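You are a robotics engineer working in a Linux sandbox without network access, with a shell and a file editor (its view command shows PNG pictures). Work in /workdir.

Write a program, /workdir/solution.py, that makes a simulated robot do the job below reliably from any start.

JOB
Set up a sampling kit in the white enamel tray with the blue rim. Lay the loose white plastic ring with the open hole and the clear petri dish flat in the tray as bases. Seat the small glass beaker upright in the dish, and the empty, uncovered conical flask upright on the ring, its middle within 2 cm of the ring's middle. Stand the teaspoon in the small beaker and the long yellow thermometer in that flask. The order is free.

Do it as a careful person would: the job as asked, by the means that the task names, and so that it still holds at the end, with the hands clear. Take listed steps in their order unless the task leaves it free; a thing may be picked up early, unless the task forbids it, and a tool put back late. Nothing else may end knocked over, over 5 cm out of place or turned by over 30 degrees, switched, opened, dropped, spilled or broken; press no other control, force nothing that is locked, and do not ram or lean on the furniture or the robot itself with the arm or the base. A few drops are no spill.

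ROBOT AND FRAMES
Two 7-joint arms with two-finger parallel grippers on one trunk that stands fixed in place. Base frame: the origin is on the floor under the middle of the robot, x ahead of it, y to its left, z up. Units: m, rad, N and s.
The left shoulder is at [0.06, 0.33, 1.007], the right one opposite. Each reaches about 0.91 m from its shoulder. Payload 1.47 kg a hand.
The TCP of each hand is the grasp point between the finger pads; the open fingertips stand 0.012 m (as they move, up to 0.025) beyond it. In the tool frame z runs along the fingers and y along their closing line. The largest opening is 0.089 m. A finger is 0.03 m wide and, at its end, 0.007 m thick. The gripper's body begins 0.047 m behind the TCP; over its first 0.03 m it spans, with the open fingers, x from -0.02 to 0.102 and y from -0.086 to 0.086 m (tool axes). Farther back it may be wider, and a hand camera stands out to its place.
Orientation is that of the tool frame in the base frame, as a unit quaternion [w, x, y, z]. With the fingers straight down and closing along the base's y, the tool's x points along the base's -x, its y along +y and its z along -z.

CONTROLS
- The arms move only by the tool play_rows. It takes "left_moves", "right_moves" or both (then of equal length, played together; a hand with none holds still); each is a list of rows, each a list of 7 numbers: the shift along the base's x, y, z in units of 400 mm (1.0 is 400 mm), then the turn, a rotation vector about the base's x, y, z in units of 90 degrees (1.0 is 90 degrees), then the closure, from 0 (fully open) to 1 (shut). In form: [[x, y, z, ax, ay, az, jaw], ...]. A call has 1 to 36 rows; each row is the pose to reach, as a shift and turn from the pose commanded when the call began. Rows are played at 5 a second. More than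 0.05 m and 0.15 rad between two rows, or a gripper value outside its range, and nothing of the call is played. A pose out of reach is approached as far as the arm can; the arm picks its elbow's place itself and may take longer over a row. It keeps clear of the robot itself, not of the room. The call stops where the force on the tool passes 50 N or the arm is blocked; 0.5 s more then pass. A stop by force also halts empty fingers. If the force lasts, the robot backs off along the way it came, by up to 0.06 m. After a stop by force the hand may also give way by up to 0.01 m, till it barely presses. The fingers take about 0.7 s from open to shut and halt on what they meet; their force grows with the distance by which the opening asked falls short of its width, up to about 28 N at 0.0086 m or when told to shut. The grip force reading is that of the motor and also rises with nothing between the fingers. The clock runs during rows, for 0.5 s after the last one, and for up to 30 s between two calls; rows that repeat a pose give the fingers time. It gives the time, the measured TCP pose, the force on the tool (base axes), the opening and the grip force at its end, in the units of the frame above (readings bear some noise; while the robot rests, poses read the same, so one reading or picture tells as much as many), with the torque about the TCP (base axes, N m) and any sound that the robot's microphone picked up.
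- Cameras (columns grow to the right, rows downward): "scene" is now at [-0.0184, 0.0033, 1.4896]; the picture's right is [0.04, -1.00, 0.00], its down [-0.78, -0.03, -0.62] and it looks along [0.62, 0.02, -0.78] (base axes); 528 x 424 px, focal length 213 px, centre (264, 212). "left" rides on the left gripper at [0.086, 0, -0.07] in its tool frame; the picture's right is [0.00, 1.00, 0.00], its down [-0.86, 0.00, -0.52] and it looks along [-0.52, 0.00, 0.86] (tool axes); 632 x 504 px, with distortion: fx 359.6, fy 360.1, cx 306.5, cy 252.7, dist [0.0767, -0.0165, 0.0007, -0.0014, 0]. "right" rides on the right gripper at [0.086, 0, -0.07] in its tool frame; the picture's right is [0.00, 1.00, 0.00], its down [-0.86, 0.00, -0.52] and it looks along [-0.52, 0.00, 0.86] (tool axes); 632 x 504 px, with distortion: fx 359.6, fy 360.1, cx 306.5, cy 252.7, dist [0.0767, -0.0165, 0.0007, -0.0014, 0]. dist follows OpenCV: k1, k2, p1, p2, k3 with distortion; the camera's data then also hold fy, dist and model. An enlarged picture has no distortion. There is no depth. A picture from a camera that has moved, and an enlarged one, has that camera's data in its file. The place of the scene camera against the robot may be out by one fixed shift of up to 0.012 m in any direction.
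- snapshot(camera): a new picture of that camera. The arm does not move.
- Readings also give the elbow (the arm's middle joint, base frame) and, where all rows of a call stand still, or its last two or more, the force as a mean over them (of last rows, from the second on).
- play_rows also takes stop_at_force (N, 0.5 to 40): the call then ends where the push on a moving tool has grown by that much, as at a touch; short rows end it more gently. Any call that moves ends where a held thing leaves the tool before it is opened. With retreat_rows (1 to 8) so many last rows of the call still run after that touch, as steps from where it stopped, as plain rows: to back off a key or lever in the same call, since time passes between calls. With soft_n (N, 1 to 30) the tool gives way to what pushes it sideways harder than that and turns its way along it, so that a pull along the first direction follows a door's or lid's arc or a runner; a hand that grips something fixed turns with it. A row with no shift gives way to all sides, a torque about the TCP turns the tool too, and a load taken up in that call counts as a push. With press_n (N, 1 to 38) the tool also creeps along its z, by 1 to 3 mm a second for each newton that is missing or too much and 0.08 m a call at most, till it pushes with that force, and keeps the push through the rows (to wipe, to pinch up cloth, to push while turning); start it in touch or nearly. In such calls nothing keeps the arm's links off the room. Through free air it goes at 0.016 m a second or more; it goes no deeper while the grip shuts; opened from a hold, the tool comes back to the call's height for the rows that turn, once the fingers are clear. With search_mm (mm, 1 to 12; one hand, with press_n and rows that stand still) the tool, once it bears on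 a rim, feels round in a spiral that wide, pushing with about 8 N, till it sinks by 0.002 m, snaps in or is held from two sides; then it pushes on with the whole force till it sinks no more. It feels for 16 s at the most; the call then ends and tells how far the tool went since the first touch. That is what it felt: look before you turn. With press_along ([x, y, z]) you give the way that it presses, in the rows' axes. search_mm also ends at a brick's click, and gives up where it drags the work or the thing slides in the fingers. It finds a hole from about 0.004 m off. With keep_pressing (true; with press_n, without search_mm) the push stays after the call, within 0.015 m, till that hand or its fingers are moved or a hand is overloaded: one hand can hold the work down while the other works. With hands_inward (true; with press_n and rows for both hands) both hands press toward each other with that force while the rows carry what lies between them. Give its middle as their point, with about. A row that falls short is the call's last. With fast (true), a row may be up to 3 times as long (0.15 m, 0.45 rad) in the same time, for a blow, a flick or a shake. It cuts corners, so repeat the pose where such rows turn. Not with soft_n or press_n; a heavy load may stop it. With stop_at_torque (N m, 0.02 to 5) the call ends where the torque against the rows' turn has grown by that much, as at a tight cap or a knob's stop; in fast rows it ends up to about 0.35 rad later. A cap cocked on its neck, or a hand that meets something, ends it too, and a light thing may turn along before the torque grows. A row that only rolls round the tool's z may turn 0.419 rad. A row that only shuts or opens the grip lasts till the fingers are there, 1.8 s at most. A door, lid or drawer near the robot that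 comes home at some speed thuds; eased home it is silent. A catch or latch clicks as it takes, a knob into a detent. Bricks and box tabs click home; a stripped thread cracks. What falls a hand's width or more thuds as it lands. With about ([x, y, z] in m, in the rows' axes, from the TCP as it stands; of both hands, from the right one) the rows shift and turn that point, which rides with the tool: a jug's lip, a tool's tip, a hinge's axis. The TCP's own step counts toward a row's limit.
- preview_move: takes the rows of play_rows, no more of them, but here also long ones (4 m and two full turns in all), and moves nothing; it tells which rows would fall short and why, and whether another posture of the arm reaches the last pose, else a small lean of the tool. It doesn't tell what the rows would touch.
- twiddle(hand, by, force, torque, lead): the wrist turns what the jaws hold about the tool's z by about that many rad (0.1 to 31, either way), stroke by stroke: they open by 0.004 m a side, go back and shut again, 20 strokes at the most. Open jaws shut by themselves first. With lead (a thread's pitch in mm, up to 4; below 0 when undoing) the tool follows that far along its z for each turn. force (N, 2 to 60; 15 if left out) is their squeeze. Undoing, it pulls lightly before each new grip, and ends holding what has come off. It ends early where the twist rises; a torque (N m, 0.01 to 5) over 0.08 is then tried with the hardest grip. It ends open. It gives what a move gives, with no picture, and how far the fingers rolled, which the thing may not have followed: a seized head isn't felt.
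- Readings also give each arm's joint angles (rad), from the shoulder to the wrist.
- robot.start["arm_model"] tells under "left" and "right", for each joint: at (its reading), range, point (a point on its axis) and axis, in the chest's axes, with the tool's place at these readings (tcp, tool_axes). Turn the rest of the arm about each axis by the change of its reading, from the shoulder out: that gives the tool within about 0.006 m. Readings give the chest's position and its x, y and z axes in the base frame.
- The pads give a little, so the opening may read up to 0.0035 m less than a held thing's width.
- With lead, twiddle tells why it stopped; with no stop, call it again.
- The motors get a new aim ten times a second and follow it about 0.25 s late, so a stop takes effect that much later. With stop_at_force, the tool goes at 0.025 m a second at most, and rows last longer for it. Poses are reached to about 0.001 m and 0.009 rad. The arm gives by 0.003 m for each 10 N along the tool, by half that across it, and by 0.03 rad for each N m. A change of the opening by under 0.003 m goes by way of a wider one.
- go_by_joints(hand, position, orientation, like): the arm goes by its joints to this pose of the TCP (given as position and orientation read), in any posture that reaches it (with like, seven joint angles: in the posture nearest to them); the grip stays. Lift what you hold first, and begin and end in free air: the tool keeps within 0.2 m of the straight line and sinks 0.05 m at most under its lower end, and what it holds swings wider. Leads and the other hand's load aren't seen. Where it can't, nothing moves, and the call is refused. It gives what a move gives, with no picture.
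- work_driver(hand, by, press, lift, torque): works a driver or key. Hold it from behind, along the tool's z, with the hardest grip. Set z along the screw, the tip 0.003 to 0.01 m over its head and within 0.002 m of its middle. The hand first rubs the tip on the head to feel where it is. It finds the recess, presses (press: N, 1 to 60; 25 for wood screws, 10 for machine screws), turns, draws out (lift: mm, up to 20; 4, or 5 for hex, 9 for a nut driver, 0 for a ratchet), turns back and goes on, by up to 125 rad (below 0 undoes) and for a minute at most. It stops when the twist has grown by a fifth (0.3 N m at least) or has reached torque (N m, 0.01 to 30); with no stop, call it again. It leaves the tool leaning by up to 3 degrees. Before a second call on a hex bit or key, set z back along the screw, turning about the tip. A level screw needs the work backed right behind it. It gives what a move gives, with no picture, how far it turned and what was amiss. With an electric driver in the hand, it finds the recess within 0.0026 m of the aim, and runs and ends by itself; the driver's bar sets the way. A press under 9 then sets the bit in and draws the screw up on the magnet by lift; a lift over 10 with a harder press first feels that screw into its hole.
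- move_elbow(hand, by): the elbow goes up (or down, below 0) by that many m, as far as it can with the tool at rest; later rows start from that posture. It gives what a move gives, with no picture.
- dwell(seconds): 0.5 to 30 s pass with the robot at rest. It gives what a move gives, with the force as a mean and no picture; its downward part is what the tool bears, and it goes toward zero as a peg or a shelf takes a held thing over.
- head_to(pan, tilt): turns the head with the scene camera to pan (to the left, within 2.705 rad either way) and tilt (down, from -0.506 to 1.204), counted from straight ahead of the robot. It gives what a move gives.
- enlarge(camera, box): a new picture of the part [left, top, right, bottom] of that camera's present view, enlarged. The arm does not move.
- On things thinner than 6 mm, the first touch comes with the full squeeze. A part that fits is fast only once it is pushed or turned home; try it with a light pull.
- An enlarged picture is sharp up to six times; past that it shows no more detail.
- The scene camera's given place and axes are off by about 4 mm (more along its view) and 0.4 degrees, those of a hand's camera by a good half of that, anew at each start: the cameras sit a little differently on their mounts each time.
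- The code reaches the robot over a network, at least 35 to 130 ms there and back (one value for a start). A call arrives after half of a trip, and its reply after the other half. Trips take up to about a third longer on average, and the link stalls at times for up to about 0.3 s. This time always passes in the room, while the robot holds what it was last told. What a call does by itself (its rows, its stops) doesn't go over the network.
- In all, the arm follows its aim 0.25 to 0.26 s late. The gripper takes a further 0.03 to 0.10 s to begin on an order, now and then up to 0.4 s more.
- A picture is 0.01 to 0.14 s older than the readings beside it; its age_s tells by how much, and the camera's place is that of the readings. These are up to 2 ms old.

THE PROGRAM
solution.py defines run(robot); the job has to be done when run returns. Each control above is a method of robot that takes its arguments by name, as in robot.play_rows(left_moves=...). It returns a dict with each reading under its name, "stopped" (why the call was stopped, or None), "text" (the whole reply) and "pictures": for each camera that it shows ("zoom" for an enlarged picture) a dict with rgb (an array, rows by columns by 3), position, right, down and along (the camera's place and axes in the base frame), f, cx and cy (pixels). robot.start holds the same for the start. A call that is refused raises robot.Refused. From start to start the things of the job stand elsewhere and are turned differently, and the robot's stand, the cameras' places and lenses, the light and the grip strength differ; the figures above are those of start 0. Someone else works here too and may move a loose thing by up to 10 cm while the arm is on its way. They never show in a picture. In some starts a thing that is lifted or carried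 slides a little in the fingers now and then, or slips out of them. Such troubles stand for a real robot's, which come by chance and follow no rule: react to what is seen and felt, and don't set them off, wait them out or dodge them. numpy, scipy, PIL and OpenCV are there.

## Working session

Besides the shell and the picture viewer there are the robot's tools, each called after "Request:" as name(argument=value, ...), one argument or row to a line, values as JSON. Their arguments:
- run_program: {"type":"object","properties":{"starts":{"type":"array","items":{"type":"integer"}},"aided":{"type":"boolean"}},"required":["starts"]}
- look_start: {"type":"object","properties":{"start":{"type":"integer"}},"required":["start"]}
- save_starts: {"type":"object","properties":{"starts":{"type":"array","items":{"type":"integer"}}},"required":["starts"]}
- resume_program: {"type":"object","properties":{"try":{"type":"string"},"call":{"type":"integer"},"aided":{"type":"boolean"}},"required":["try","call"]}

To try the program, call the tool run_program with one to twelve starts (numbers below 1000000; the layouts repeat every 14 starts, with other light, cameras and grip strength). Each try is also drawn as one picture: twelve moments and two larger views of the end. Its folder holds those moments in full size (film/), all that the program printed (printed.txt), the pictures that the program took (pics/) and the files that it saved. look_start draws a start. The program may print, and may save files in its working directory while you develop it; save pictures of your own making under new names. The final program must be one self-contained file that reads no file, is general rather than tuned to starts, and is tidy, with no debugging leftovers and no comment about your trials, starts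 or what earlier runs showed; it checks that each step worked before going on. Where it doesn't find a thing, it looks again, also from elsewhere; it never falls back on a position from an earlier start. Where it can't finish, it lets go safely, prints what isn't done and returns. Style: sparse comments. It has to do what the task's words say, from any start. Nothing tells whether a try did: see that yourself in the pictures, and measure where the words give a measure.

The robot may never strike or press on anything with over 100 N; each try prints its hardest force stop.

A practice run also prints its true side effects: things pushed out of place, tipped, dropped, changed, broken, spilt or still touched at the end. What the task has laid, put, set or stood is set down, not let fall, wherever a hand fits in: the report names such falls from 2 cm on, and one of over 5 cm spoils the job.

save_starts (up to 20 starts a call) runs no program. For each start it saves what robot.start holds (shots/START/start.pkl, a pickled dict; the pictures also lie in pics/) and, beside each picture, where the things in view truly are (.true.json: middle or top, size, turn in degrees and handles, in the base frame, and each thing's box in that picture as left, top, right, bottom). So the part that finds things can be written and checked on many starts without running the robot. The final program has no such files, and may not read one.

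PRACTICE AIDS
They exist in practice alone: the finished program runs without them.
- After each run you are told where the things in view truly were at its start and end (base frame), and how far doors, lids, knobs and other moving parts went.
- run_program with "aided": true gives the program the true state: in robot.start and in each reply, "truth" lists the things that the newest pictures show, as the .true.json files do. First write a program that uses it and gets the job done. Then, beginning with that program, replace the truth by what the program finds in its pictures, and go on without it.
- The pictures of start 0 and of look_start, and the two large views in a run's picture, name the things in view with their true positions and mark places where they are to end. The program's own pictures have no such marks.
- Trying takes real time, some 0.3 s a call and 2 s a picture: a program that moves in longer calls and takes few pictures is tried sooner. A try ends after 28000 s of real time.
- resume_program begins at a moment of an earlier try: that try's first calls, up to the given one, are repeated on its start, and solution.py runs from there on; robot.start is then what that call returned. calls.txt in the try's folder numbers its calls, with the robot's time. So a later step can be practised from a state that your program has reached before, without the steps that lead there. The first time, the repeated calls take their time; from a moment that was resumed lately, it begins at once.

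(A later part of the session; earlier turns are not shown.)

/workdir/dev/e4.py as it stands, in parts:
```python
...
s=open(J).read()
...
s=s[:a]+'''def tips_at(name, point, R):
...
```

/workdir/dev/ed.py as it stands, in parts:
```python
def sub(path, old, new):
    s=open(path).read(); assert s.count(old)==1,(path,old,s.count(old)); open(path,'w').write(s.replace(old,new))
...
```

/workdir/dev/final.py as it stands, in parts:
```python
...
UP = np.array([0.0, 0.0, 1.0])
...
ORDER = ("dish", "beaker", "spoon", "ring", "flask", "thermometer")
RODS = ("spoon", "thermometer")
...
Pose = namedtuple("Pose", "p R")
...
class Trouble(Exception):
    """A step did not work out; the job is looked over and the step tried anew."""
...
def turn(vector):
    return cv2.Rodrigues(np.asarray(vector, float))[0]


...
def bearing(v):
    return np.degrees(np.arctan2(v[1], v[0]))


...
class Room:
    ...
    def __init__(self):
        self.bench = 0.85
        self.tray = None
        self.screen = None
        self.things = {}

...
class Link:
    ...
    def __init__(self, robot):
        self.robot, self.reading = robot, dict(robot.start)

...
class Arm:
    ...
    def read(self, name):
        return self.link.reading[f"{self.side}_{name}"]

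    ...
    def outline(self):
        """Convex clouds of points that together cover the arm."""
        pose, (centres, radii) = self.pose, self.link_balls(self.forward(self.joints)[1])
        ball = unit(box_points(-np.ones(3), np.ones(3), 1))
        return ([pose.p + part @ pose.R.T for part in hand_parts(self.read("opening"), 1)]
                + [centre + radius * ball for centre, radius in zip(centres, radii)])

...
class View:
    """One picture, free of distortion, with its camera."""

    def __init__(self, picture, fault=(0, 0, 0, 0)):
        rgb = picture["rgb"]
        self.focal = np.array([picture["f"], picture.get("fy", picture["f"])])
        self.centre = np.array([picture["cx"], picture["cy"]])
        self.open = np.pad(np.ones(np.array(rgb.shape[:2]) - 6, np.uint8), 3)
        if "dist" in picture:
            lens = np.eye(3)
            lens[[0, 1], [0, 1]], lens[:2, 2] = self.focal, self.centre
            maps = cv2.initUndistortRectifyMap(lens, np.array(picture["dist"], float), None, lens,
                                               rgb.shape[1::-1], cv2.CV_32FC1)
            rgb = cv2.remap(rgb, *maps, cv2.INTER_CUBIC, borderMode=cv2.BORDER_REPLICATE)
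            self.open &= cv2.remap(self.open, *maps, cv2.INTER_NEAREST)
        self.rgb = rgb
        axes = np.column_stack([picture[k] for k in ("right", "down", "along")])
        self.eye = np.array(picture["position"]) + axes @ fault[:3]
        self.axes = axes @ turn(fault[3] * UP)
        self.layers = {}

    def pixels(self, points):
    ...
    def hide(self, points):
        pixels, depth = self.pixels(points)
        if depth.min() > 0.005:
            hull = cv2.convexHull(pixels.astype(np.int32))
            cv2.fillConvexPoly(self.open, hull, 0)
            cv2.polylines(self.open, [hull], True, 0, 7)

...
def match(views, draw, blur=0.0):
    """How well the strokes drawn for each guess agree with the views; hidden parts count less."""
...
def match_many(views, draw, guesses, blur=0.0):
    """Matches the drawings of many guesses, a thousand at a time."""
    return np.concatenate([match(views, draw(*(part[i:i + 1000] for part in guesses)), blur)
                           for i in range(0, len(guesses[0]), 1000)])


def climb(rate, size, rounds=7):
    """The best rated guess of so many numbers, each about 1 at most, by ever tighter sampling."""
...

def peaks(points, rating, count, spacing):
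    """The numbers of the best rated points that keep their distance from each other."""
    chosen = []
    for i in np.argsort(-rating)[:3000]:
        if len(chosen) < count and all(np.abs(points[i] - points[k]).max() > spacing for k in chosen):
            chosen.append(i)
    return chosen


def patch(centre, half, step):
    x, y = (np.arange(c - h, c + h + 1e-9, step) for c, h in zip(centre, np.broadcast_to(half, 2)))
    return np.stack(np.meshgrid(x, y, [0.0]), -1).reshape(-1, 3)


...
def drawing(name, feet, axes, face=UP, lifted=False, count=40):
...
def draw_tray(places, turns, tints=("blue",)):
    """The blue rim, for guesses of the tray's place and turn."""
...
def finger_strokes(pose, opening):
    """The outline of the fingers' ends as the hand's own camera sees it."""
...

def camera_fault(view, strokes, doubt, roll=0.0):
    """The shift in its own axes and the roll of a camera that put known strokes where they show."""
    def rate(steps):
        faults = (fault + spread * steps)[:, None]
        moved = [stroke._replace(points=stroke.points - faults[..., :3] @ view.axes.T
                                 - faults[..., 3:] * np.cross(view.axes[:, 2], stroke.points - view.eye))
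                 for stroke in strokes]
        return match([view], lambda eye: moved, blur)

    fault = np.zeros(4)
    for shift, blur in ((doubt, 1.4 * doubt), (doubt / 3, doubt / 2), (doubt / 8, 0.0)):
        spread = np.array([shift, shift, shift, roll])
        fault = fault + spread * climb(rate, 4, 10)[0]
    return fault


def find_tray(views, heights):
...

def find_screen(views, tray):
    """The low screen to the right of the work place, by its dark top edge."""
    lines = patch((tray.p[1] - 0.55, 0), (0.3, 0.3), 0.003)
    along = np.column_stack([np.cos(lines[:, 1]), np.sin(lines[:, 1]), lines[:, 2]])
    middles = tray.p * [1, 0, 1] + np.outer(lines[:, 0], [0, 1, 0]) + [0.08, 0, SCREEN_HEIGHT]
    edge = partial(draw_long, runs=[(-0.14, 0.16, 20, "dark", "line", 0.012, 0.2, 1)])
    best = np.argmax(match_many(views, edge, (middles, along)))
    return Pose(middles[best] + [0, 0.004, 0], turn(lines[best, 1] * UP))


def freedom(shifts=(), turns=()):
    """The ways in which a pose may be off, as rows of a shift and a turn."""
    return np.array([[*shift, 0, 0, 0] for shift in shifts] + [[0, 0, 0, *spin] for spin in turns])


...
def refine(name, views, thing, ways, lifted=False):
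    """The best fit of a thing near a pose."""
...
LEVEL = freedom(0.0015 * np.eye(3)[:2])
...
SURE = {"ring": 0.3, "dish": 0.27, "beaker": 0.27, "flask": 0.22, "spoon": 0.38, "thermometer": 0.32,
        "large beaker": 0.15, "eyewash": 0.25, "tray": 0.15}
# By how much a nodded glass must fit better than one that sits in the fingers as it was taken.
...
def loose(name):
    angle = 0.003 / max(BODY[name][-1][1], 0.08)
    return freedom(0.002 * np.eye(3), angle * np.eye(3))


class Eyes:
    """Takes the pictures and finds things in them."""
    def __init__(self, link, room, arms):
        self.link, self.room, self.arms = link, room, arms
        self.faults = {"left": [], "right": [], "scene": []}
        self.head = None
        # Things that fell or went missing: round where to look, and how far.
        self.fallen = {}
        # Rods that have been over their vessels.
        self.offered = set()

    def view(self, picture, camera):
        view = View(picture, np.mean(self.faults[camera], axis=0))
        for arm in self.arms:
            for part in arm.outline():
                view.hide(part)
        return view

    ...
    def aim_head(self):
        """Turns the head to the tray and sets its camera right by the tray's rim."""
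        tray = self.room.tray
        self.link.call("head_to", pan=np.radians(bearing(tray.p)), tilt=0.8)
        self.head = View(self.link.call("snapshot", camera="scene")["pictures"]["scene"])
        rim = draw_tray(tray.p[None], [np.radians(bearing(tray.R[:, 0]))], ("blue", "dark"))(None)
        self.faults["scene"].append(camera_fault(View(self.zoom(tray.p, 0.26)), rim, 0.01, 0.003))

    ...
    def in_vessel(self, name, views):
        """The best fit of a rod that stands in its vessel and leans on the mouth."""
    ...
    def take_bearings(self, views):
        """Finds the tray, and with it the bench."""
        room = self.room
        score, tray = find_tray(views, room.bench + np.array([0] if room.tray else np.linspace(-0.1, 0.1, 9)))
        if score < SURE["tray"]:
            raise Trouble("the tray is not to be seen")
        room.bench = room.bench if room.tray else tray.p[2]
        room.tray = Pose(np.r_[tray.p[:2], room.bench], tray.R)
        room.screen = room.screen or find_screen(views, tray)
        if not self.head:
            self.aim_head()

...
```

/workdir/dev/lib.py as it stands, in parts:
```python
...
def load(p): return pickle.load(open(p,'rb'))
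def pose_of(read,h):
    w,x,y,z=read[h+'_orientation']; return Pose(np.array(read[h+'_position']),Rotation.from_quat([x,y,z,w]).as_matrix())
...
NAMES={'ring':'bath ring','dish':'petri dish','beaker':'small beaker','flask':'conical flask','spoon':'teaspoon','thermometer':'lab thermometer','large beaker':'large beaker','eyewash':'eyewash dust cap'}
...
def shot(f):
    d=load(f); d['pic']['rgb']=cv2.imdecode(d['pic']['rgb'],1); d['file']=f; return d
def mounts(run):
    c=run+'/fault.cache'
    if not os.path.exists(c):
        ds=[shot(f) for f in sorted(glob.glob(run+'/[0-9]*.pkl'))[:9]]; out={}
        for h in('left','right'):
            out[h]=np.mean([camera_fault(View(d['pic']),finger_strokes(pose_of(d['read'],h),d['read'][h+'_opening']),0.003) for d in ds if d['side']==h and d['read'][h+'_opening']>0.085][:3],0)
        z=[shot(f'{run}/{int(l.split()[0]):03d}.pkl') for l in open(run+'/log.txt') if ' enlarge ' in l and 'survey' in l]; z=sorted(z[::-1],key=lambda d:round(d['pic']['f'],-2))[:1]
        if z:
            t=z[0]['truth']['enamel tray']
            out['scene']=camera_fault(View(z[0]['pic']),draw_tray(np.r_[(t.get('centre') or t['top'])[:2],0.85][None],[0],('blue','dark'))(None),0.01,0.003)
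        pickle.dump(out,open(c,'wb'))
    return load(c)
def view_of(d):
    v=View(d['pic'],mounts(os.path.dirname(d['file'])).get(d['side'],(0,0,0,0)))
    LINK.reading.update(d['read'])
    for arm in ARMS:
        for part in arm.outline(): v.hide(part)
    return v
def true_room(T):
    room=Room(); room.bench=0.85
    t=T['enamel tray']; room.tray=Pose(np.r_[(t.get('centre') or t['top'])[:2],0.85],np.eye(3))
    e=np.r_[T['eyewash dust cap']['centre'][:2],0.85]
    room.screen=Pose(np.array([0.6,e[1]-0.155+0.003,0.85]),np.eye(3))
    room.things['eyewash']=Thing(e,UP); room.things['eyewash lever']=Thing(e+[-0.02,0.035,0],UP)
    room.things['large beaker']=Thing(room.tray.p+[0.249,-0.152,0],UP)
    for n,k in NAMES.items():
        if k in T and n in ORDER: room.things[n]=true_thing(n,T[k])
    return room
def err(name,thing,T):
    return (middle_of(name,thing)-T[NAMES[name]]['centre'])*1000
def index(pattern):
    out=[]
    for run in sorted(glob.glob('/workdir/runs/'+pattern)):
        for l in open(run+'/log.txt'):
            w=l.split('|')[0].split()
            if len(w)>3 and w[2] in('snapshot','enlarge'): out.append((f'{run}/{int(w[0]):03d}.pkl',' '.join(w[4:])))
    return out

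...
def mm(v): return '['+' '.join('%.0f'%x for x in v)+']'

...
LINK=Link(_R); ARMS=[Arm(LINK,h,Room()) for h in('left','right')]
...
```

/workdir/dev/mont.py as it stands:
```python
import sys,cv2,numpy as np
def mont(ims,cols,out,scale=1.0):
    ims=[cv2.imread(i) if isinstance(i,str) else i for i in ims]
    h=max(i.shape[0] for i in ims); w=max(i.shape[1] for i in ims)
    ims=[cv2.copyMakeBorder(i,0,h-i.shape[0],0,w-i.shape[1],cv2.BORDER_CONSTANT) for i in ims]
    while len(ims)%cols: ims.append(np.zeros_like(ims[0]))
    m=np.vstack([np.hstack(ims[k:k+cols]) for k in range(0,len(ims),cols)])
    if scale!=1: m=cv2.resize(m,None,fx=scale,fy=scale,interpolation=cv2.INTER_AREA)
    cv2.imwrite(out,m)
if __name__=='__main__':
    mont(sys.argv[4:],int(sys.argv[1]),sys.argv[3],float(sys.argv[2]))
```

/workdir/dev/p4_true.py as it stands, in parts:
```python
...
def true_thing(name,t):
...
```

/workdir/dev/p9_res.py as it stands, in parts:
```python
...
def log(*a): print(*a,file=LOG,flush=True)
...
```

```bash
cd /workdir/dev; export OMP_NUM_THREADS=1; cat > t57.py <<'E'
from lib import *
import itertools
PIV=np.array([0,0.02,0.12])
WAYS=np.hstack([np.cross(PIV,np.eye(3)),np.eye(3)])
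def agreement(view,strokes,faults,blur):
    shifts,spins=(faults[:,None,i:i+3]@view.axes.T for i in(0,3))
    moved=[s._replace(points=s.points-shifts-np.cross(spins,s.points-view.eye)) for s in strokes]
    return match([view],lambda eye:moved,blur)
def joint(vs,sides,tray,prior):
    g=np.r_[tray.p,np.radians(bearing(tray.R[:,0])),np.zeros(6)]
    unit_=np.r_[0.002,0.002,0.002,0.004,np.full(6,0.004)]
    def rate(steps):
        G=g+sp*steps; rim=draw_tray(G[:,:3],G[:,3],('blue','dark'))(None)
        return sum(agreement(v,rim,G[:,4+3*s:7+3*s]@WAYS,blur) for v,s in zip(vs,sides))-prior*((G[:,4:]/0.004)**2).sum(1)
    for k,blur in((1,0.012),(0.5,0.006),(0.2,0)):
        sp=k*unit_; st,sc=climb(rate,10,12); g=g+sp*st
    return g,sc/len(vs)
def correct(v,f):
    v=copy(v); v.eye=v.eye+v.axes@f[:3]; v.axes=v.axes@turn(f[3:]); return v
R={}
for run in sys.argv[1:]:
  for run in sorted(glob.glob('/workdir/runs/'+run)):
    run=os.path.basename(run)
    ds=[shot(f) for f,t in index(run) if t=='survey 1']; T=ds[-1]['truth']; ds=[d for d in ds if d['side']!='scene']
    vs=[view_of(d) for d in ds]; sides=[int(d['side']=='right') for d in ds]; s,tray=find_tray(vs,0.85+np.array([0]))
    c=np.r_[(T['enamel tray'].get('centre') or T['enamel tray']['top'])[:2],0.85]
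    for prior in(None,0.004):
        t0=time.process_time()
        if prior is None: ws,tp,sc,g=vs,tray.p,s,np.zeros(10)
        else:
            g,sc=joint(vs,sides,tray,prior); tp=g[:3]; ws=[correct(v,g[4+3*k:7+3*k]@WAYS) for v,k in zip(vs,sides)]
        t1=time.process_time()-t0
        o=''
        for n in ORDER:
            th=true_thing(n,T[NAMES[n]])
            f=refine(n,ws,th,LEVEL if n not in RODS else loose(n)); e=err(n,f.thing,T); o+=' %s %.2f %s'%(n[:2],f.score,mm(e[:2]))
            R.setdefault((prior,n),[]).append((f.score,np.hypot(*e[:2])))
        R.setdefault((prior,'tray'),[]).append((match(ws,draw_tray(tp[None],[g[3] if prior else np.radians(bearing(tray.R[:,0]))]))[0],np.linalg.norm(tp-c)*1000))
        print(run[-2:],'%.2f'%sc,mm((tp-c)*1000),mm(g[4:]*1000),o,'%.1fs'%t1,flush=True)
for k,v in R.items(): v=np.array(v); print(k,'score min %.2f mean %.2f err mean %.1f max %.1f'%(v[:,0].min(),v[:,0].mean(),v[:,1].mean(),v[:,1].max()))
E
python t57.py '021*' '019*'
```

```text
53 0.28 [1 -1 -0] [0 0 0 0 0 0]  di 0.51 [-2 -1] be 0.44 [0 -1] sp 0.48 [0 -1] ri 0.60 [1 1] fl 0.27 [-3 -1] th 0.51 [2 0] 0.0s
53 0.48 [-1 -0 -1] [-7 7 4 0 -2 -6]  di 0.68 [-2 -0] be 0.47 [-1 -1] sp 0.52 [-2 -1] ri 0.63 [-2 -0] fl 0.41 [-2 0] th 0.53 [-1 -1] 1.3s
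54 0.36 [0 -1 0] [0 0 0 0 0 0]  di 0.53 [1 -1] be 0.44 [-0 0] sp 0.54 [-1 -1] ri 0.62 [0 -0] fl 0.38 [-1 1] th 0.50 [-1 -1] 0.0s
54 0.48 [1 -1 -0] [-1 -1 1 3 2 -0]  di 0.61 [1 -0] be 0.47 [1 -0] sp 0.56 [-0 -1] ri 0.64 [1 0] fl 0.44 [1 -0] th 0.51 [0 0] 1.3s
55 0.38 [-0 2 -2] [0 0 0 0 0 0]  di 0.48 [-1 2] be 0.55 [1 1] sp 0.60 [-1 2] ri 0.69 [-0 2] fl 0.33 [-2 1] th 0.50 [0 2] 0.0s
55 0.53 [0 0 -1] [3 4 -4 0 2 0]  di 0.57 [-0 1] be 0.56 [1 -0] sp 0.61 [-1 0] ri 0.71 [0 1] fl 0.38 [-1 1] th 0.51 [-1 -0] 1.4s
56 0.46 [0 -1 -2] [0 0 0 0 0 0]  di 0.66 [0 -1] be 0.62 [1 -3] sp 0.60 [-1 -1] ri 0.65 [0 -1] fl 0.44 [-0 -0] th 0.52 [0 -1] 0.0s
56 0.54 [0 -0 -1] [-0 0 4 1 -2 1]  di 0.67 [-0 -0] be 0.61 [0 -2] sp 0.60 [-2 -0] ri 0.66 [0 -0] fl 0.49 [-1 0] th 0.53 [1 1] 1.5s
57 0.39 [-0 0 -1] [0 0 0 0 0 0]  di 0.58 [2 1] be 0.52 [2 0] sp 0.57 [0 -0] ri 0.67 [1 1] fl 0.34 [0 2] th 0.49 [-2 -1] 0.0s
57 0.51 [-0 0 -1] [-3 1 0 -3 0 3]  di 0.58 [0 1] be 0.52 [1 1] sp 0.59 [-1 -0] ri 0.67 [-0 1] fl 0.33 [-2 1] th 0.50 [-1 -0] 1.6s
58 0.38 [1 -1 0] [0 0 0 0 0 0]  di 0.63 [1 -1] be 0.53 [1 -1] sp 0.54 [-0 -2] ri 0.71 [1 -1] fl 0.38 [1 -1] th 0.51 [1 -3] 0.0s
58 0.52 [1 -0 -1] [-0 -3 -0 -2 -1 -1]  di 0.65 [1 0] be 0.51 [2 -0] sp 0.54 [-1 -1] ri 0.72 [1 0] fl 0.37 [1 0] th 0.52 [0 -1] 1.4s
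59 0.19 [-2 -1 -1] [0 0 0 0 0 0]  di 0.50 [3 -2] be 0.50 [1 -4] sp 0.55 [0 -2] ri 0.58 [2 -2] fl 0.30 [-1 2] th 0.35 [-3 -3] 0.0s
59 0.51 [-0 -1 -1] [-8 0 1 2 1 3]  di 0.65 [-0 -0] be 0.50 [-0 -1] sp 0.60 [-0 -1] ri 0.61 [1 -0] fl 0.39 [-0 -1] th 0.51 [-1 -1] 1.4s
60 0.46 [-0 1 -0] [0 0 0 0 0 0]  di 0.65 [-1 1] be 0.50 [-1 2] sp 0.51 [-1 0] ri 0.64 [-1 2] fl 0.41 [-2 2] th 0.53 [-0 0] 0.0s
60 0.57 [-0 1 -1] [-3 2 -1 -0 3 -1]  di 0.68 [-1 1] be 0.49 [-1 1] sp 0.51 [-2 0] ri 0.65 [-1 1] fl 0.44 [-2 1] th 0.55 [-0 -0] 1.3s
61 0.37 [-2 -0 -1] [0 0 0 0 0 0]  di 0.60 [-2 1] be 0.47 [0 0] sp 0.52 [-3 -1] ri 0.68 [-1 0] fl 0.40 [-2 2] th 0.49 [-2 0] 0.0s
61 0.50 [-2 -0 -1] [-1 0 -0 3 3 -5]  di 0.63 [-1 0] be 0.46 [0 0] sp 0.54 [-2 -1] ri 0.69 [-0 -1] fl 0.47 [-1 1] th 0.51 [-2 -0] 1.3s
62 0.41 [0 -0 -3] [0 0 0 0 0 0]  di 0.67 [1 0] be 0.56 [1 -1] sp 0.56 [-0 -0] ri 0.62 [0 -0] fl 0.38 [0 0] th 0.51 [1 2] 0.0s
62 0.49 [-1 -1 -2] [-2 2 2 -2 -2 1]  di 0.67 [-0 -0] be 0.57 [-0 -1] sp 0.56 [-1 -1] ri 0.62 [-1 -0] fl 0.41 [-1 1] th 0.51 [-0 1] 1.3s
63 0.41 [1 -0 -1] [0 0 0 0 0 0]  di 0.65 [0 -0] be 0.49 [0 -1] sp 0.54 [-1 -1] ri 0.70 [1 -0] fl 0.38 [-1 -1] th 0.51 [1 -0] 0.0s
63 0.53 [0 -0 -1] [-3 1 -2 -2 -2 3]  di 0.66 [-1 -0] be 0.49 [-1 -0] sp 0.54 [-2 -1] ri 0.70 [-0 0] fl 0.36 [-2 0] th 0.52 [-0 -1] 1.3s
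64 0.29 [-0 1 2] [0 0 0 0 0 0]  di 0.54 [0 1] be 0.43 [-0 1] sp 0.51 [-1 -0] ri 0.62 [1 1] fl 0.38 [-0 1] th 0.50 [-1 -0] 0.0s
64 0.44 [-0 -1 -1] [2 1 -5 -5 4 -0]  di 0.63 [1 -0] be 0.46 [1 -1] sp 0.51 [-0 -2] ri 0.63 [1 -0] fl 0.46 [0 0] th 0.52 [-0 -0] 1.2s
49 0.33 [-1 -0 -0] [0 0 0 0 0 0]  di 0.58 [-1 -0] be 0.47 [-0 1] sp 0.52 [-3 -1] ri 0.69 [-1 0] fl 0.36 [-2 -0] th 0.50 [-1 -1] 0.0s
49 0.51 [-1 -1 -2] [-0 -1 1 -5 1 -2]  di 0.65 [-2 -1] be 0.49 [-2 -0] sp 0.53 [-3 -1] ri 0.70 [-1 -0] fl 0.39 [-3 0] th 0.51 [-1 -1] 1.3s
50 0.44 [-0 -0 -0] [0 0 0 0 0 0]  di 0.63 [0 0] be 0.46 [1 -0] sp 0.50 [-1 -1] ri 0.63 [1 0] fl 0.46 [-0 1] th 0.52 [-1 -1] 0.0s
50 0.49 [-1 -1 -1] [-1 0 -3 -2 0 -0]  di 0.63 [-0 0] be 0.46 [1 -0] sp 0.50 [-1 -1] ri 0.63 [0 -0] fl 0.46 [-1 1] th 0.52 [-1 -1] 1.4s
51 0.45 [-1 0 -0] [0 0 0 0 0 0]  di 0.64 [-0 1] be 0.58 [0 0] sp 0.62 [-1 -0] ri 0.66 [0 1] fl 0.50 [-1 1] th 0.53 [-3 -1] 0.0s
51 0.57 [-1 0 -1] [-1 -1 2 -3 2 0]  di 0.69 [-1 0] be 0.58 [-0 1] sp 0.63 [-1 0] ri 0.66 [-0 0] fl 0.50 [-2 1] th 0.53 [-0 1] 1.3s
52 0.31 [1 -1 -1] [0 0 0 0 0 0]  di 0.62 [1 -1] be 0.56 [1 -0] sp 0.55 [-0 -1] ri 0.63 [2 -0] fl 0.39 [1 -1] th 0.46 [1 -1] 0.0s
52 0.48 [1 -1 -1] [3 0 -1 -4 -2 -0]  di 0.65 [0 -1] be 0.58 [1 -1] sp 0.54 [-0 -2] ri 0.64 [1 -1] fl 0.39 [0 -1] th 0.50 [0 -1] 1.2s
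(None, 'dish') score min 0.48 mean 0.59 err mean 1.4 max 4.0
(None, 'beaker') score min 0.43 mean 0.51 err mean 1.4 max 3.8
(None, 'spoon') score min 0.48 mean 0.55 err mean 1.4 max 3.3
(None, 'ring') score min 0.58 mean 0.65 err mean 1.3 max 2.9
(None, 'flask') score min 0.27 mean 0.38 err mean 1.6 max 3.1
(None, 'thermometer') score min 0.35 mean 0.50 err mean 1.8 max 4.6
(None, 'tray') score min 0.19 mean 0.37 err mean 1.7 max 3.1
(0.004, 'dish') score min 0.57 mean 0.64 err mean 0.9 max 2.2
(0.004, 'beaker') score min 0.46 mean 0.51 err mean 1.2 max 1.7
(0.004, 'spoon') score min 0.50 mean 0.56 err mean 1.6 max 3.2
(0.004, 'ring') score min 0.61 mean 0.66 err mean 0.9 max 1.6
(0.004, 'flask') score min 0.33 mean 0.42 err mean 1.5 max 2.8
(0.004, 'thermometer') score min 0.50 mean 0.52 err mean 1.1 max 2.1
(0.004, 'tray') score min 0.36 mean 0.44 err mean 1.5 max 2.3
```

```bash
cd /workdir/dev; export OMP_NUM_THREADS=1; mkdir -p v17; cp p1_geom.py p2_arm.py p3_see.py p4_eyes.py p5_job.py final.py v17/; cat ed.py; cat > e8.py <<'E'
from ed import *
sub(S,'''    def __init__(self, picture, fault=(0, 0, 0, 0)):
        rgb = picture["rgb"]
''','''    def __init__(self, picture, camera=None):
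        rgb = picture["rgb"]
''')
sub(S,'''        self.rgb = rgb
        axes = np.column_stack([picture[k] for k in ("right", "down", "along")])
        self.eye = np.array(picture["position"]) + axes @ fault[:3]
        self.axes = axes @ turn(fault[3] * UP)
        self.layers = {}
''','''        self.rgb, self.camera, self.layers = rgb, camera, {}
        self.eye = np.array(picture["position"])
        self.axes = np.column_stack([picture[k] for k in ("right", "down", "along")])

    def correct(self, fault):
        """Shifts and turns the camera in its own axes."""
        self.eye, self.axes = self.eye + self.axes @ fault[:3], self.axes @ turn(fault[3:])
''')
sub(S,'''def peaks(points''','''def close_in(rate, guess, spread, blur):
    """Improves a guess from coarse to fine, and tells its rating."""
    for scale, blurred in ((spread, blur), (spread / 2.5, blur / 2.5), (spread / 7, 0.0)):
        step, score = climb(lambda steps: rate(guess + scale * steps, blurred), len(guess), 10)
        guess = guess + scale * step
    return guess, score


def peaks(points''')
s=open(S).read()
a=s.index('def camera_fault'); b=s.index('def find_screen')
s=s[:a]+'''def match_faults(view, strokes, faults, blur):
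    """How well known strokes agree with a view, for guesses of how its camera is shifted and turned."""
    shifts, spins = (faults[:, None, i:i + 3] @ view.axes.T for i in (0, 3))
    moved = [stroke._replace(points=stroke.points - shifts - np.cross(spins, stroke.points - view.eye))
             for stroke in strokes]
    return match([view], lambda eye: moved, blur)


def camera_fault(view, strokes, doubt, roll=0.0):
    """The shift and roll of a camera that put known strokes where they show."""
    def rate(steps, blur):
        return match_faults(view, strokes, steps @ ways, blur)

    ways = freedom(doubt * np.eye(3), [roll * UP])
    return close_in(rate, np.zeros(4), 1, 1.4 * doubt)[0] @ ways


def find_tray(views, heights):
    """The score of the tray's best fit, and its place and turn."""
    def rate(guesses, blur):
        return match_many(views, draw_tray, (guesses[:, :3], guesses[:, 3]), blur)

    places = patch((0.55, 0.15), (0.14, 0.3), 0.02)
    guesses = np.vstack([np.column_stack([places + height * UP, np.full(len(places), angle)])
                         for height, angle in product(heights, np.radians(np.arange(-90, 90, 10)))])
    return max((close_in(rate, guess, 0.015 * np.array([1, 1, 1, 5]), 0.025)
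                for guess in guesses[peaks(guesses, rate(guesses, 0.03), 5, 0.04)]), key=lambda fit: fit[1])


def find_slants(views, tray):
    """The tray anew, with the turns of the hands' cameras about their fingertips that make all views agree."""
    def faults(guess):
        return {"left": guess[..., 4:7] @ ways, "right": guess[..., 7:] @ ways}

    def rate(guesses, blur):
        rim = draw_tray(guesses[:, :3], guesses[:, 3], ("blue", "dark"))(None)
        return (sum(match_faults(view, rim, faults(guesses)[view.camera], blur) for view in views)
                - 250 * (guesses[:, 4:] ** 2).sum(axis=1))

    ways = np.hstack([np.cross([0, 0.02, 0.12], np.eye(3)), np.eye(3)])
    best, _ = close_in(rate, np.r_[tray, np.zeros(6)], np.repeat([0.0025, 0.005], [3, 7]), 0.012)
    return best[:4], faults(best)


'''+s[b:]
s=s.replace('"""The score of the tray\'s best fit, and its place and turn."""','"""The tray\'s place and turn, and the score of that fit."""')
open(S,'w').write(s)
sub(E,'''        self.head = None
''','''        self.slants, self.head = {}, None
''')
sub(E,'''        view = View(picture, np.mean(self.faults[camera], axis=0))
''','''        view = View(picture, camera)
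        view.correct(np.mean(self.faults[camera], axis=0) + self.slants.get(camera, 0))
''')
sub(E,'''        score, tray = find_tray(views, room.bench + np.array([0] if room.tray else np.linspace(-0.1, 0.1, 9)))
        if score < SURE["tray"]:
            raise Trouble("the tray is not to be seen")
        room.bench = room.bench if room.tray else tray.p[2]
        room.tray = Pose(np.r_[tray.p[:2], room.bench], tray.R)
        room.screen = room.screen or find_screen(views, tray)
''','''        tray, score = find_tray(views, room.bench + np.array([0] if room.tray else np.linspace(-0.1, 0.1, 9)))
        if score < SURE["tray"]:
            raise Trouble("the tray is not to be seen")
        if not room.tray:
            tray, self.slants = find_slants(views, tray)
            room.bench = tray[2]
            for view in views:
                view.correct(self.slants[view.camera])
        room.tray = Pose(np.r_[tray[:2], room.bench], turn(tray[3] * UP))
        room.screen = room.screen or find_screen(views, room.tray)
''')
sub(E,'"tray": 0.15}','"tray": 0.1}')
sub(E,'rim, 0.01, 0.003))','rim, 0.01, 0.006))')
s=open('lib.py').read()
a=s.index('def mounts'); b=s.index('def true_room')
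s=s[:a]+'''def mounts(run):
    c=run+'/fault2.cache'
    if not os.path.exists(c):
        ds=[shot(f) for f in sorted(glob.glob(run+'/[0-9]*.pkl'))[:9]]; out={}
        for h in('left','right'):
            out[h]=np.mean([camera_fault(View(d['pic']),finger_strokes(pose_of(d['read'],h),d['read'][h+'_opening']),0.003) for d in ds if d['side']==h and d['read'][h+'_opening']>0.085][:3],0)
        vs=[view_of(d,out) for d in ds if d['tag']=='survey 1' and d['side']!='scene']
        tray,sl=find_slants(vs,find_tray(vs,[0.85])[0])
        for h in sl: out[h]=out[h]+sl[h]
        z=[shot(f'{run}/{int(l.split()[0]):03d}.pkl') for l in open(run+'/log.txt') if ' enlarge ' in l and 'survey' in l]; z=sorted(z[::-1],key=lambda d:round(d['pic']['f'],-2))[:1]
        if z: out['scene']=camera_fault(View(z[0]['pic']),draw_tray(tray[None,:3],tray[3:],('blue','dark'))(None),0.01,0.006)
        out['tray']=tray
        pickle.dump(out,open(c,'wb'))
    return load(c)
def view_of(d,faults=None):
    v=View(d['pic'],d['side']); v.correct((faults or mounts(os.path.dirname(d['file']))).get(d['side'],np.zeros(6)))
    LINK.reading.update(d['read'])
    for arm in ARMS:
        for part in arm.outline(): v.hide(part)
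    return v
'''+s[b:]
open('lib.py','w').write(s)
E
python e8.py; cat > t58.py <<'E'
from lib import *
R={}
for run in sys.argv[1:]:
  for run in sorted(glob.glob('/workdir/runs/'+run)):
    m=mounts(run); run=os.path.basename(run)
    ds=[shot(f) for f,t in index(run) if t=='survey 1']; T=ds[-1]['truth']; ds=[d for d in ds if d['side']!='scene']+ds[-1:]
    vs=[view_of(d) for d in ds]; tray=m['tray']
    c=np.r_[(T['enamel tray'].get('centre') or T['enamel tray']['top'])[:2],0.85]
    o=''
    for n in ORDER:
        th=true_thing(n,T[NAMES[n]])
        f=refine(n,vs,th,LEVEL if n not in RODS else loose(n)); e=err(n,f.thing,T); o+=' %s %.2f %s'%(n[:2],f.score,mm(e[:2]))
        R.setdefault(n,[]).append((f.score,np.hypot(*e[:2])))
    R.setdefault('tray',[]).append((match(vs,draw_tray(tray[None,:3],tray[3:]))[0],np.linalg.norm(tray[:3]-c)*1000))
    print(run[-2:],mm((tray[:3]-c)*1000),mm(m['scene']*1000),'%.2f'%match(vs[-1:],draw_tray(tray[None,:3],tray[3:]))[0],o,flush=True)
for k,v in R.items(): v=np.array(v); print(k,'score min %.2f mean %.2f err mean %.1f max %.1f'%(v[:,0].min(),v[:,0].mean(),v[:,1].mean(),v[:,1].max()))
E
(python t58.py '015*' > o1.txt &  python t58.py '021*' '019*' >o2.txt; wait); cat o1.txt; tail -7 o2.txt
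```

```text
def sub(path, old, new):
    s=open(path).read(); assert s.count(old)==1,(path,old,s.count(old)); open(path,'w').write(s.replace(old,new))
G,A,S,E,J,L='p1_geom.py','p2_arm.py','p3_see.py','p4_eyes.py','p5_job.py','p9_log.py'
28 [-0 -1 -1] [1 1 -3 0 0 3] 0.68  di 0.59 [-0 -1] be 0.51 [0 -2] sp 0.57 [-2 -1] ri 0.63 [-0 -1] fl 0.45 [-1 0] th 0.55 [-1 -1]
38 [0 0 -1] [4 8 5 0 0 -1] 0.52  di 0.66 [0 1] be 0.54 [1 -0] sp 0.58 [-0 -0] ri 0.62 [0 0] fl 0.38 [-0 1] th 0.55 [1 0]
39 [-2 -1 -0] [4 9 6 0 0 0] 0.52  di 0.60 [-1 -1] be 0.48 [-0 -2] sp 0.52 [-3 -2] ri 0.61 [-1 -1] fl 0.35 [-1 0] th 0.55 [-2 -2]
40 [-1 -1 -2] [2 8 -5 0 0 2] 0.40  di 0.64 [-1 -1] be 0.48 [0 -0] sp 0.61 [-2 -1] ri 0.64 [-1 -1] fl 0.53 [-2 0] th 0.54 [-1 -1]
41 [-1 -1 -2] [3 -1 1 0 0 9] 0.45  di 0.56 [-1 -1] be 0.53 [-2 -2] sp 0.60 [-1 -1] ri 0.68 [-1 -1] fl 0.39 [-1 -0] th 0.54 [-1 -2]
42 [-0 -1 -1] [3 14 6 0 0 -5] 0.44  di 0.61 [-0 -0] be 0.55 [1 -1] sp 0.60 [-2 -1] ri 0.63 [0 -0] fl 0.45 [-1 1] th 0.52 [-1 -2]
43 [-1 -1 -1] [2 4 13 0 0 -6] 0.51  di 0.55 [-1 -1] be 0.46 [2 -1] sp 0.61 [-1 -1] ri 0.64 [-0 -1] fl 0.35 [-2 -0] th 0.53 [-1 -1]
44 [-1 -0 -2] [0 5 10 0 0 2] 0.50  di 0.64 [-2 -0] be 0.50 [-2 1] sp 0.57 [-3 -1] ri 0.67 [-1 -0] fl 0.40 [-3 0] th 0.56 [-1 -1]
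45 [-1 -0 -1] [1 1 2 0 0 -3] 0.55  di 0.58 [-1 -0] be 0.45 [-0 -1] sp 0.59 [-2 -0] ri 0.57 [-0 0] fl 0.35 [-2 1] th 0.52 [-2 -1]
46 [1 -0 -1] [7 4 4 0 0 2] 0.65  di 0.57 [1 1] be 0.44 [2 1] sp 0.51 [0 -1] ri 0.61 [1 -0] fl 0.38 [1 1] th 0.53 [1 -1]
47 [1 0 -1] [-3 1 5 0 0 2] 0.60  di 0.62 [2 0] be 0.45 [2 0] sp 0.57 [-0 -0] ri 0.67 [1 0] fl 0.42 [1 1] th 0.55 [0 -1]
48 [-1 -1 -2] [-5 4 4 0 0 -2] 0.43  di 0.64 [1 0] be 0.55 [1 -1] sp 0.55 [-2 -1] ri 0.59 [0 -1] fl 0.38 [0 1] th 0.53 [-2 -2]
dish score min 0.55 mean 0.61 err mean 1.2 max 1.8
beaker score min 0.44 mean 0.49 err mean 1.5 max 2.7
spoon score min 0.51 mean 0.57 err mean 1.9 max 3.6
ring score min 0.57 mean 0.63 err mean 0.9 max 1.8
flask score min 0.35 mean 0.40 err mean 1.4 max 2.6
thermometer score min 0.52 mean 0.54 err mean 1.8 max 2.7
tray score min 0.39 mean 0.44 err mean 1.7 max 2.5
dish score min 0.54 mean 0.61 err mean 1.0 max 2.2
beaker score min 0.43 mean 0.48 err mean 1.1 max 1.7
spoon score min 0.52 mean 0.57 err mean 1.6 max 2.9
ring score min 0.58 mean 0.64 err mean 0.9 max 1.6
flask score min 0.32 mean 0.40 err mean 1.5 max 2.8
thermometer score min 0.52 mean 0.54 err mean 1.4 max 2.1
tray score min 0.37 mean 0.46 err mean 1.6 max 2.2
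```

```bash
cd /workdir/dev; export OMP_NUM_THREADS=1; cat > t59.py <<'E'
from lib import *
import itertools
for run in sys.argv[1:]:
  for run in sorted(glob.glob('/workdir/runs/'+run)):
    run=os.path.basename(run); idx=[(f,t) for f,t in index(run) if t.startswith('survey')]
    groups=[(tag,[f for f,_ in g]) for tag,g in itertools.groupby(idx,key=lambda x:x[1])]
    for tag,fs in groups[:1]+groups[1:][-2:]:
        ds=[shot(f) for f in fs]; T=ds[-1]['truth']
        if tag=='survey 1': ds=[d for d in ds if d['side']!='scene']+ds[-1:]
        vs=[view_of(d) for d in ds]
        room=true_room(T); eyes=Eyes(None,room,[]); room.things['beaker']=refine('beaker',vs,room.things['beaker'],LEVEL).thing
        f=eyes.in_vessel('spoon',vs); inside=T['teaspoon']['centre'][2]>0.9
        print(run[-2:],tag,'IN ' if inside else 'out','%.2f'%f.score,mm(err('spoon',f.thing,T)) if inside else '',' '.join('%.2f'%match([v],drawing('spoon',f.thing.foot[None],f.thing.axis[None],f.thing.face))[0] for v in vs),flush=True)
E
(python t59.py '021_start5*' > o1.txt &  python t59.py '021_start6*' '019*' >o2.txt; wait); cat o1.txt o2.txt | sort -k4,4 -k5,5n
```

```text
55 survey 3 IN  0.16 [4 6 -5] 0.17 0.00 0.00 0.07 0.23 0.22 0.01
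55 survey 4 IN  0.16 [4 5 -4] 0.16 0.00 0.00 0.16 0.28 0.26 0.06
60 survey 2 IN  0.17 [3 3 -5] 0.08 0.06 0.01 0.22 0.32 0.24 0.00
49 survey 2 IN  0.18 [1 0 -6] 0.03 0.00 0.00 0.14 0.27 0.28 0.09
58 survey 2 IN  0.18 [-1 9 0] 0.12 0.00 0.00 0.02 0.26 0.25 0.00
59 survey 2 IN  0.18 [-12 -4 9] 0.36 0.00 0.00 0.01
59 survey 3 IN  0.19 [3 1 -5] 0.11 0.00 0.00 0.15 0.25 0.23 0.07
54 survey 2 IN  0.21 [-1 -2 -3] 0.26 0.00 0.00 0.01 0.25 0.29 -0.01
62 survey 2 IN  0.22 [1 1 -7] 0.05 0.00 0.00 0.08 0.27 0.35 0.16
60 survey 3 IN  0.23 [-2 8 -8] -0.06 0.00 0.00 0.08 0.41 0.32 0.00
57 survey 2 IN  0.25 [2 -2 -3] 0.17 0.00 0.00 0.05 0.38 0.41 0.14
61 survey 2 IN  0.25 [-4 1 -4] 0.24 0.00 0.00 0.03 0.32 0.45 -0.01
50 survey 4 IN  0.26 [-2 0 2] 0.28 0.00 0.00 0.19 0.27
53 survey 4 IN  0.26 [-6 9 -13] 0.11 0.00 0.00 0.05 0.51 0.42 0.00
50 survey 5 IN  0.27 [-3 -0 -0] 0.31 0.00 0.00 0.22 0.30 0.28 0.05
52 survey 4 IN  0.27 [1 -4 3] 0.24 0.00 0.00 0.01 0.39 0.36 0.05
53 survey 3 IN  0.29 [-2 3 -6] 0.22 0.00 0.00 0.08 0.46 0.43
52 survey 3 IN  0.30 [1 -3 1] 0.27 0.00 0.00 0.08 0.39 0.37 0.02
63 survey 2 IN  0.34 [-2 0 0] 0.53 0.00 0.00 0.05 0.49 0.48 0.00
51 survey 2 IN  0.37 [1 1 -6] 0.51 0.00 0.00 0.07 0.46 0.51 0.11
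56 survey 2 IN  0.37 [-5 4 -10] 0.47 0.00 0.00 0.13 0.47 0.48 0.00
64 survey 6 IN  0.37 [2 1 -6] 0.43 0.00 0.00 0.08 0.42 0.46
64 survey 7 IN  0.37 [-3 0 -5] 0.46 0.00 0.00 0.19 0.40 0.43
50 survey 1 out 0.10  0.08 0.06 0.16 0.00 0.00
64 survey 1 out 0.11  0.02 -0.13 0.38 0.00 0.00
58 survey 1 out 0.16  0.00 0.13 0.04 0.00 0.00
56 survey 1 out 0.18  0.00 0.19 0.44 0.00 0.00
49 survey 1 out 0.19  0.03 0.21 0.32 0.04 0.00
63 survey 1 out 0.19  0.00 0.32 0.04 0.00 0.00
52 survey 1 out 0.20  0.17 0.26 0.38 0.07 0.00
54 survey 1 out 0.20  0.00 0.34 0.04 0.00 0.00
55 survey 1 out 0.20  0.00 0.15 -0.04 0.00 0.00
57 survey 1 out 0.20  0.00 -0.04 0.36 0.00 0.00
61 survey 1 out 0.20  0.00 0.07 0.37 0.00 0.00
59 survey 1 out 0.22  0.00 0.26 0.26 0.00 0.00
60 survey 1 out 0.22  0.00 0.08 0.30 0.00 0.00
53 survey 1 out 0.24  0.00 0.03 0.40 0.00 0.00
62 survey 1 out 0.26  0.07 0.27 0.36 -0.01 0.00
51 survey 1 out 0.28  0.00 0.25 0.22 0.00 0.00
```

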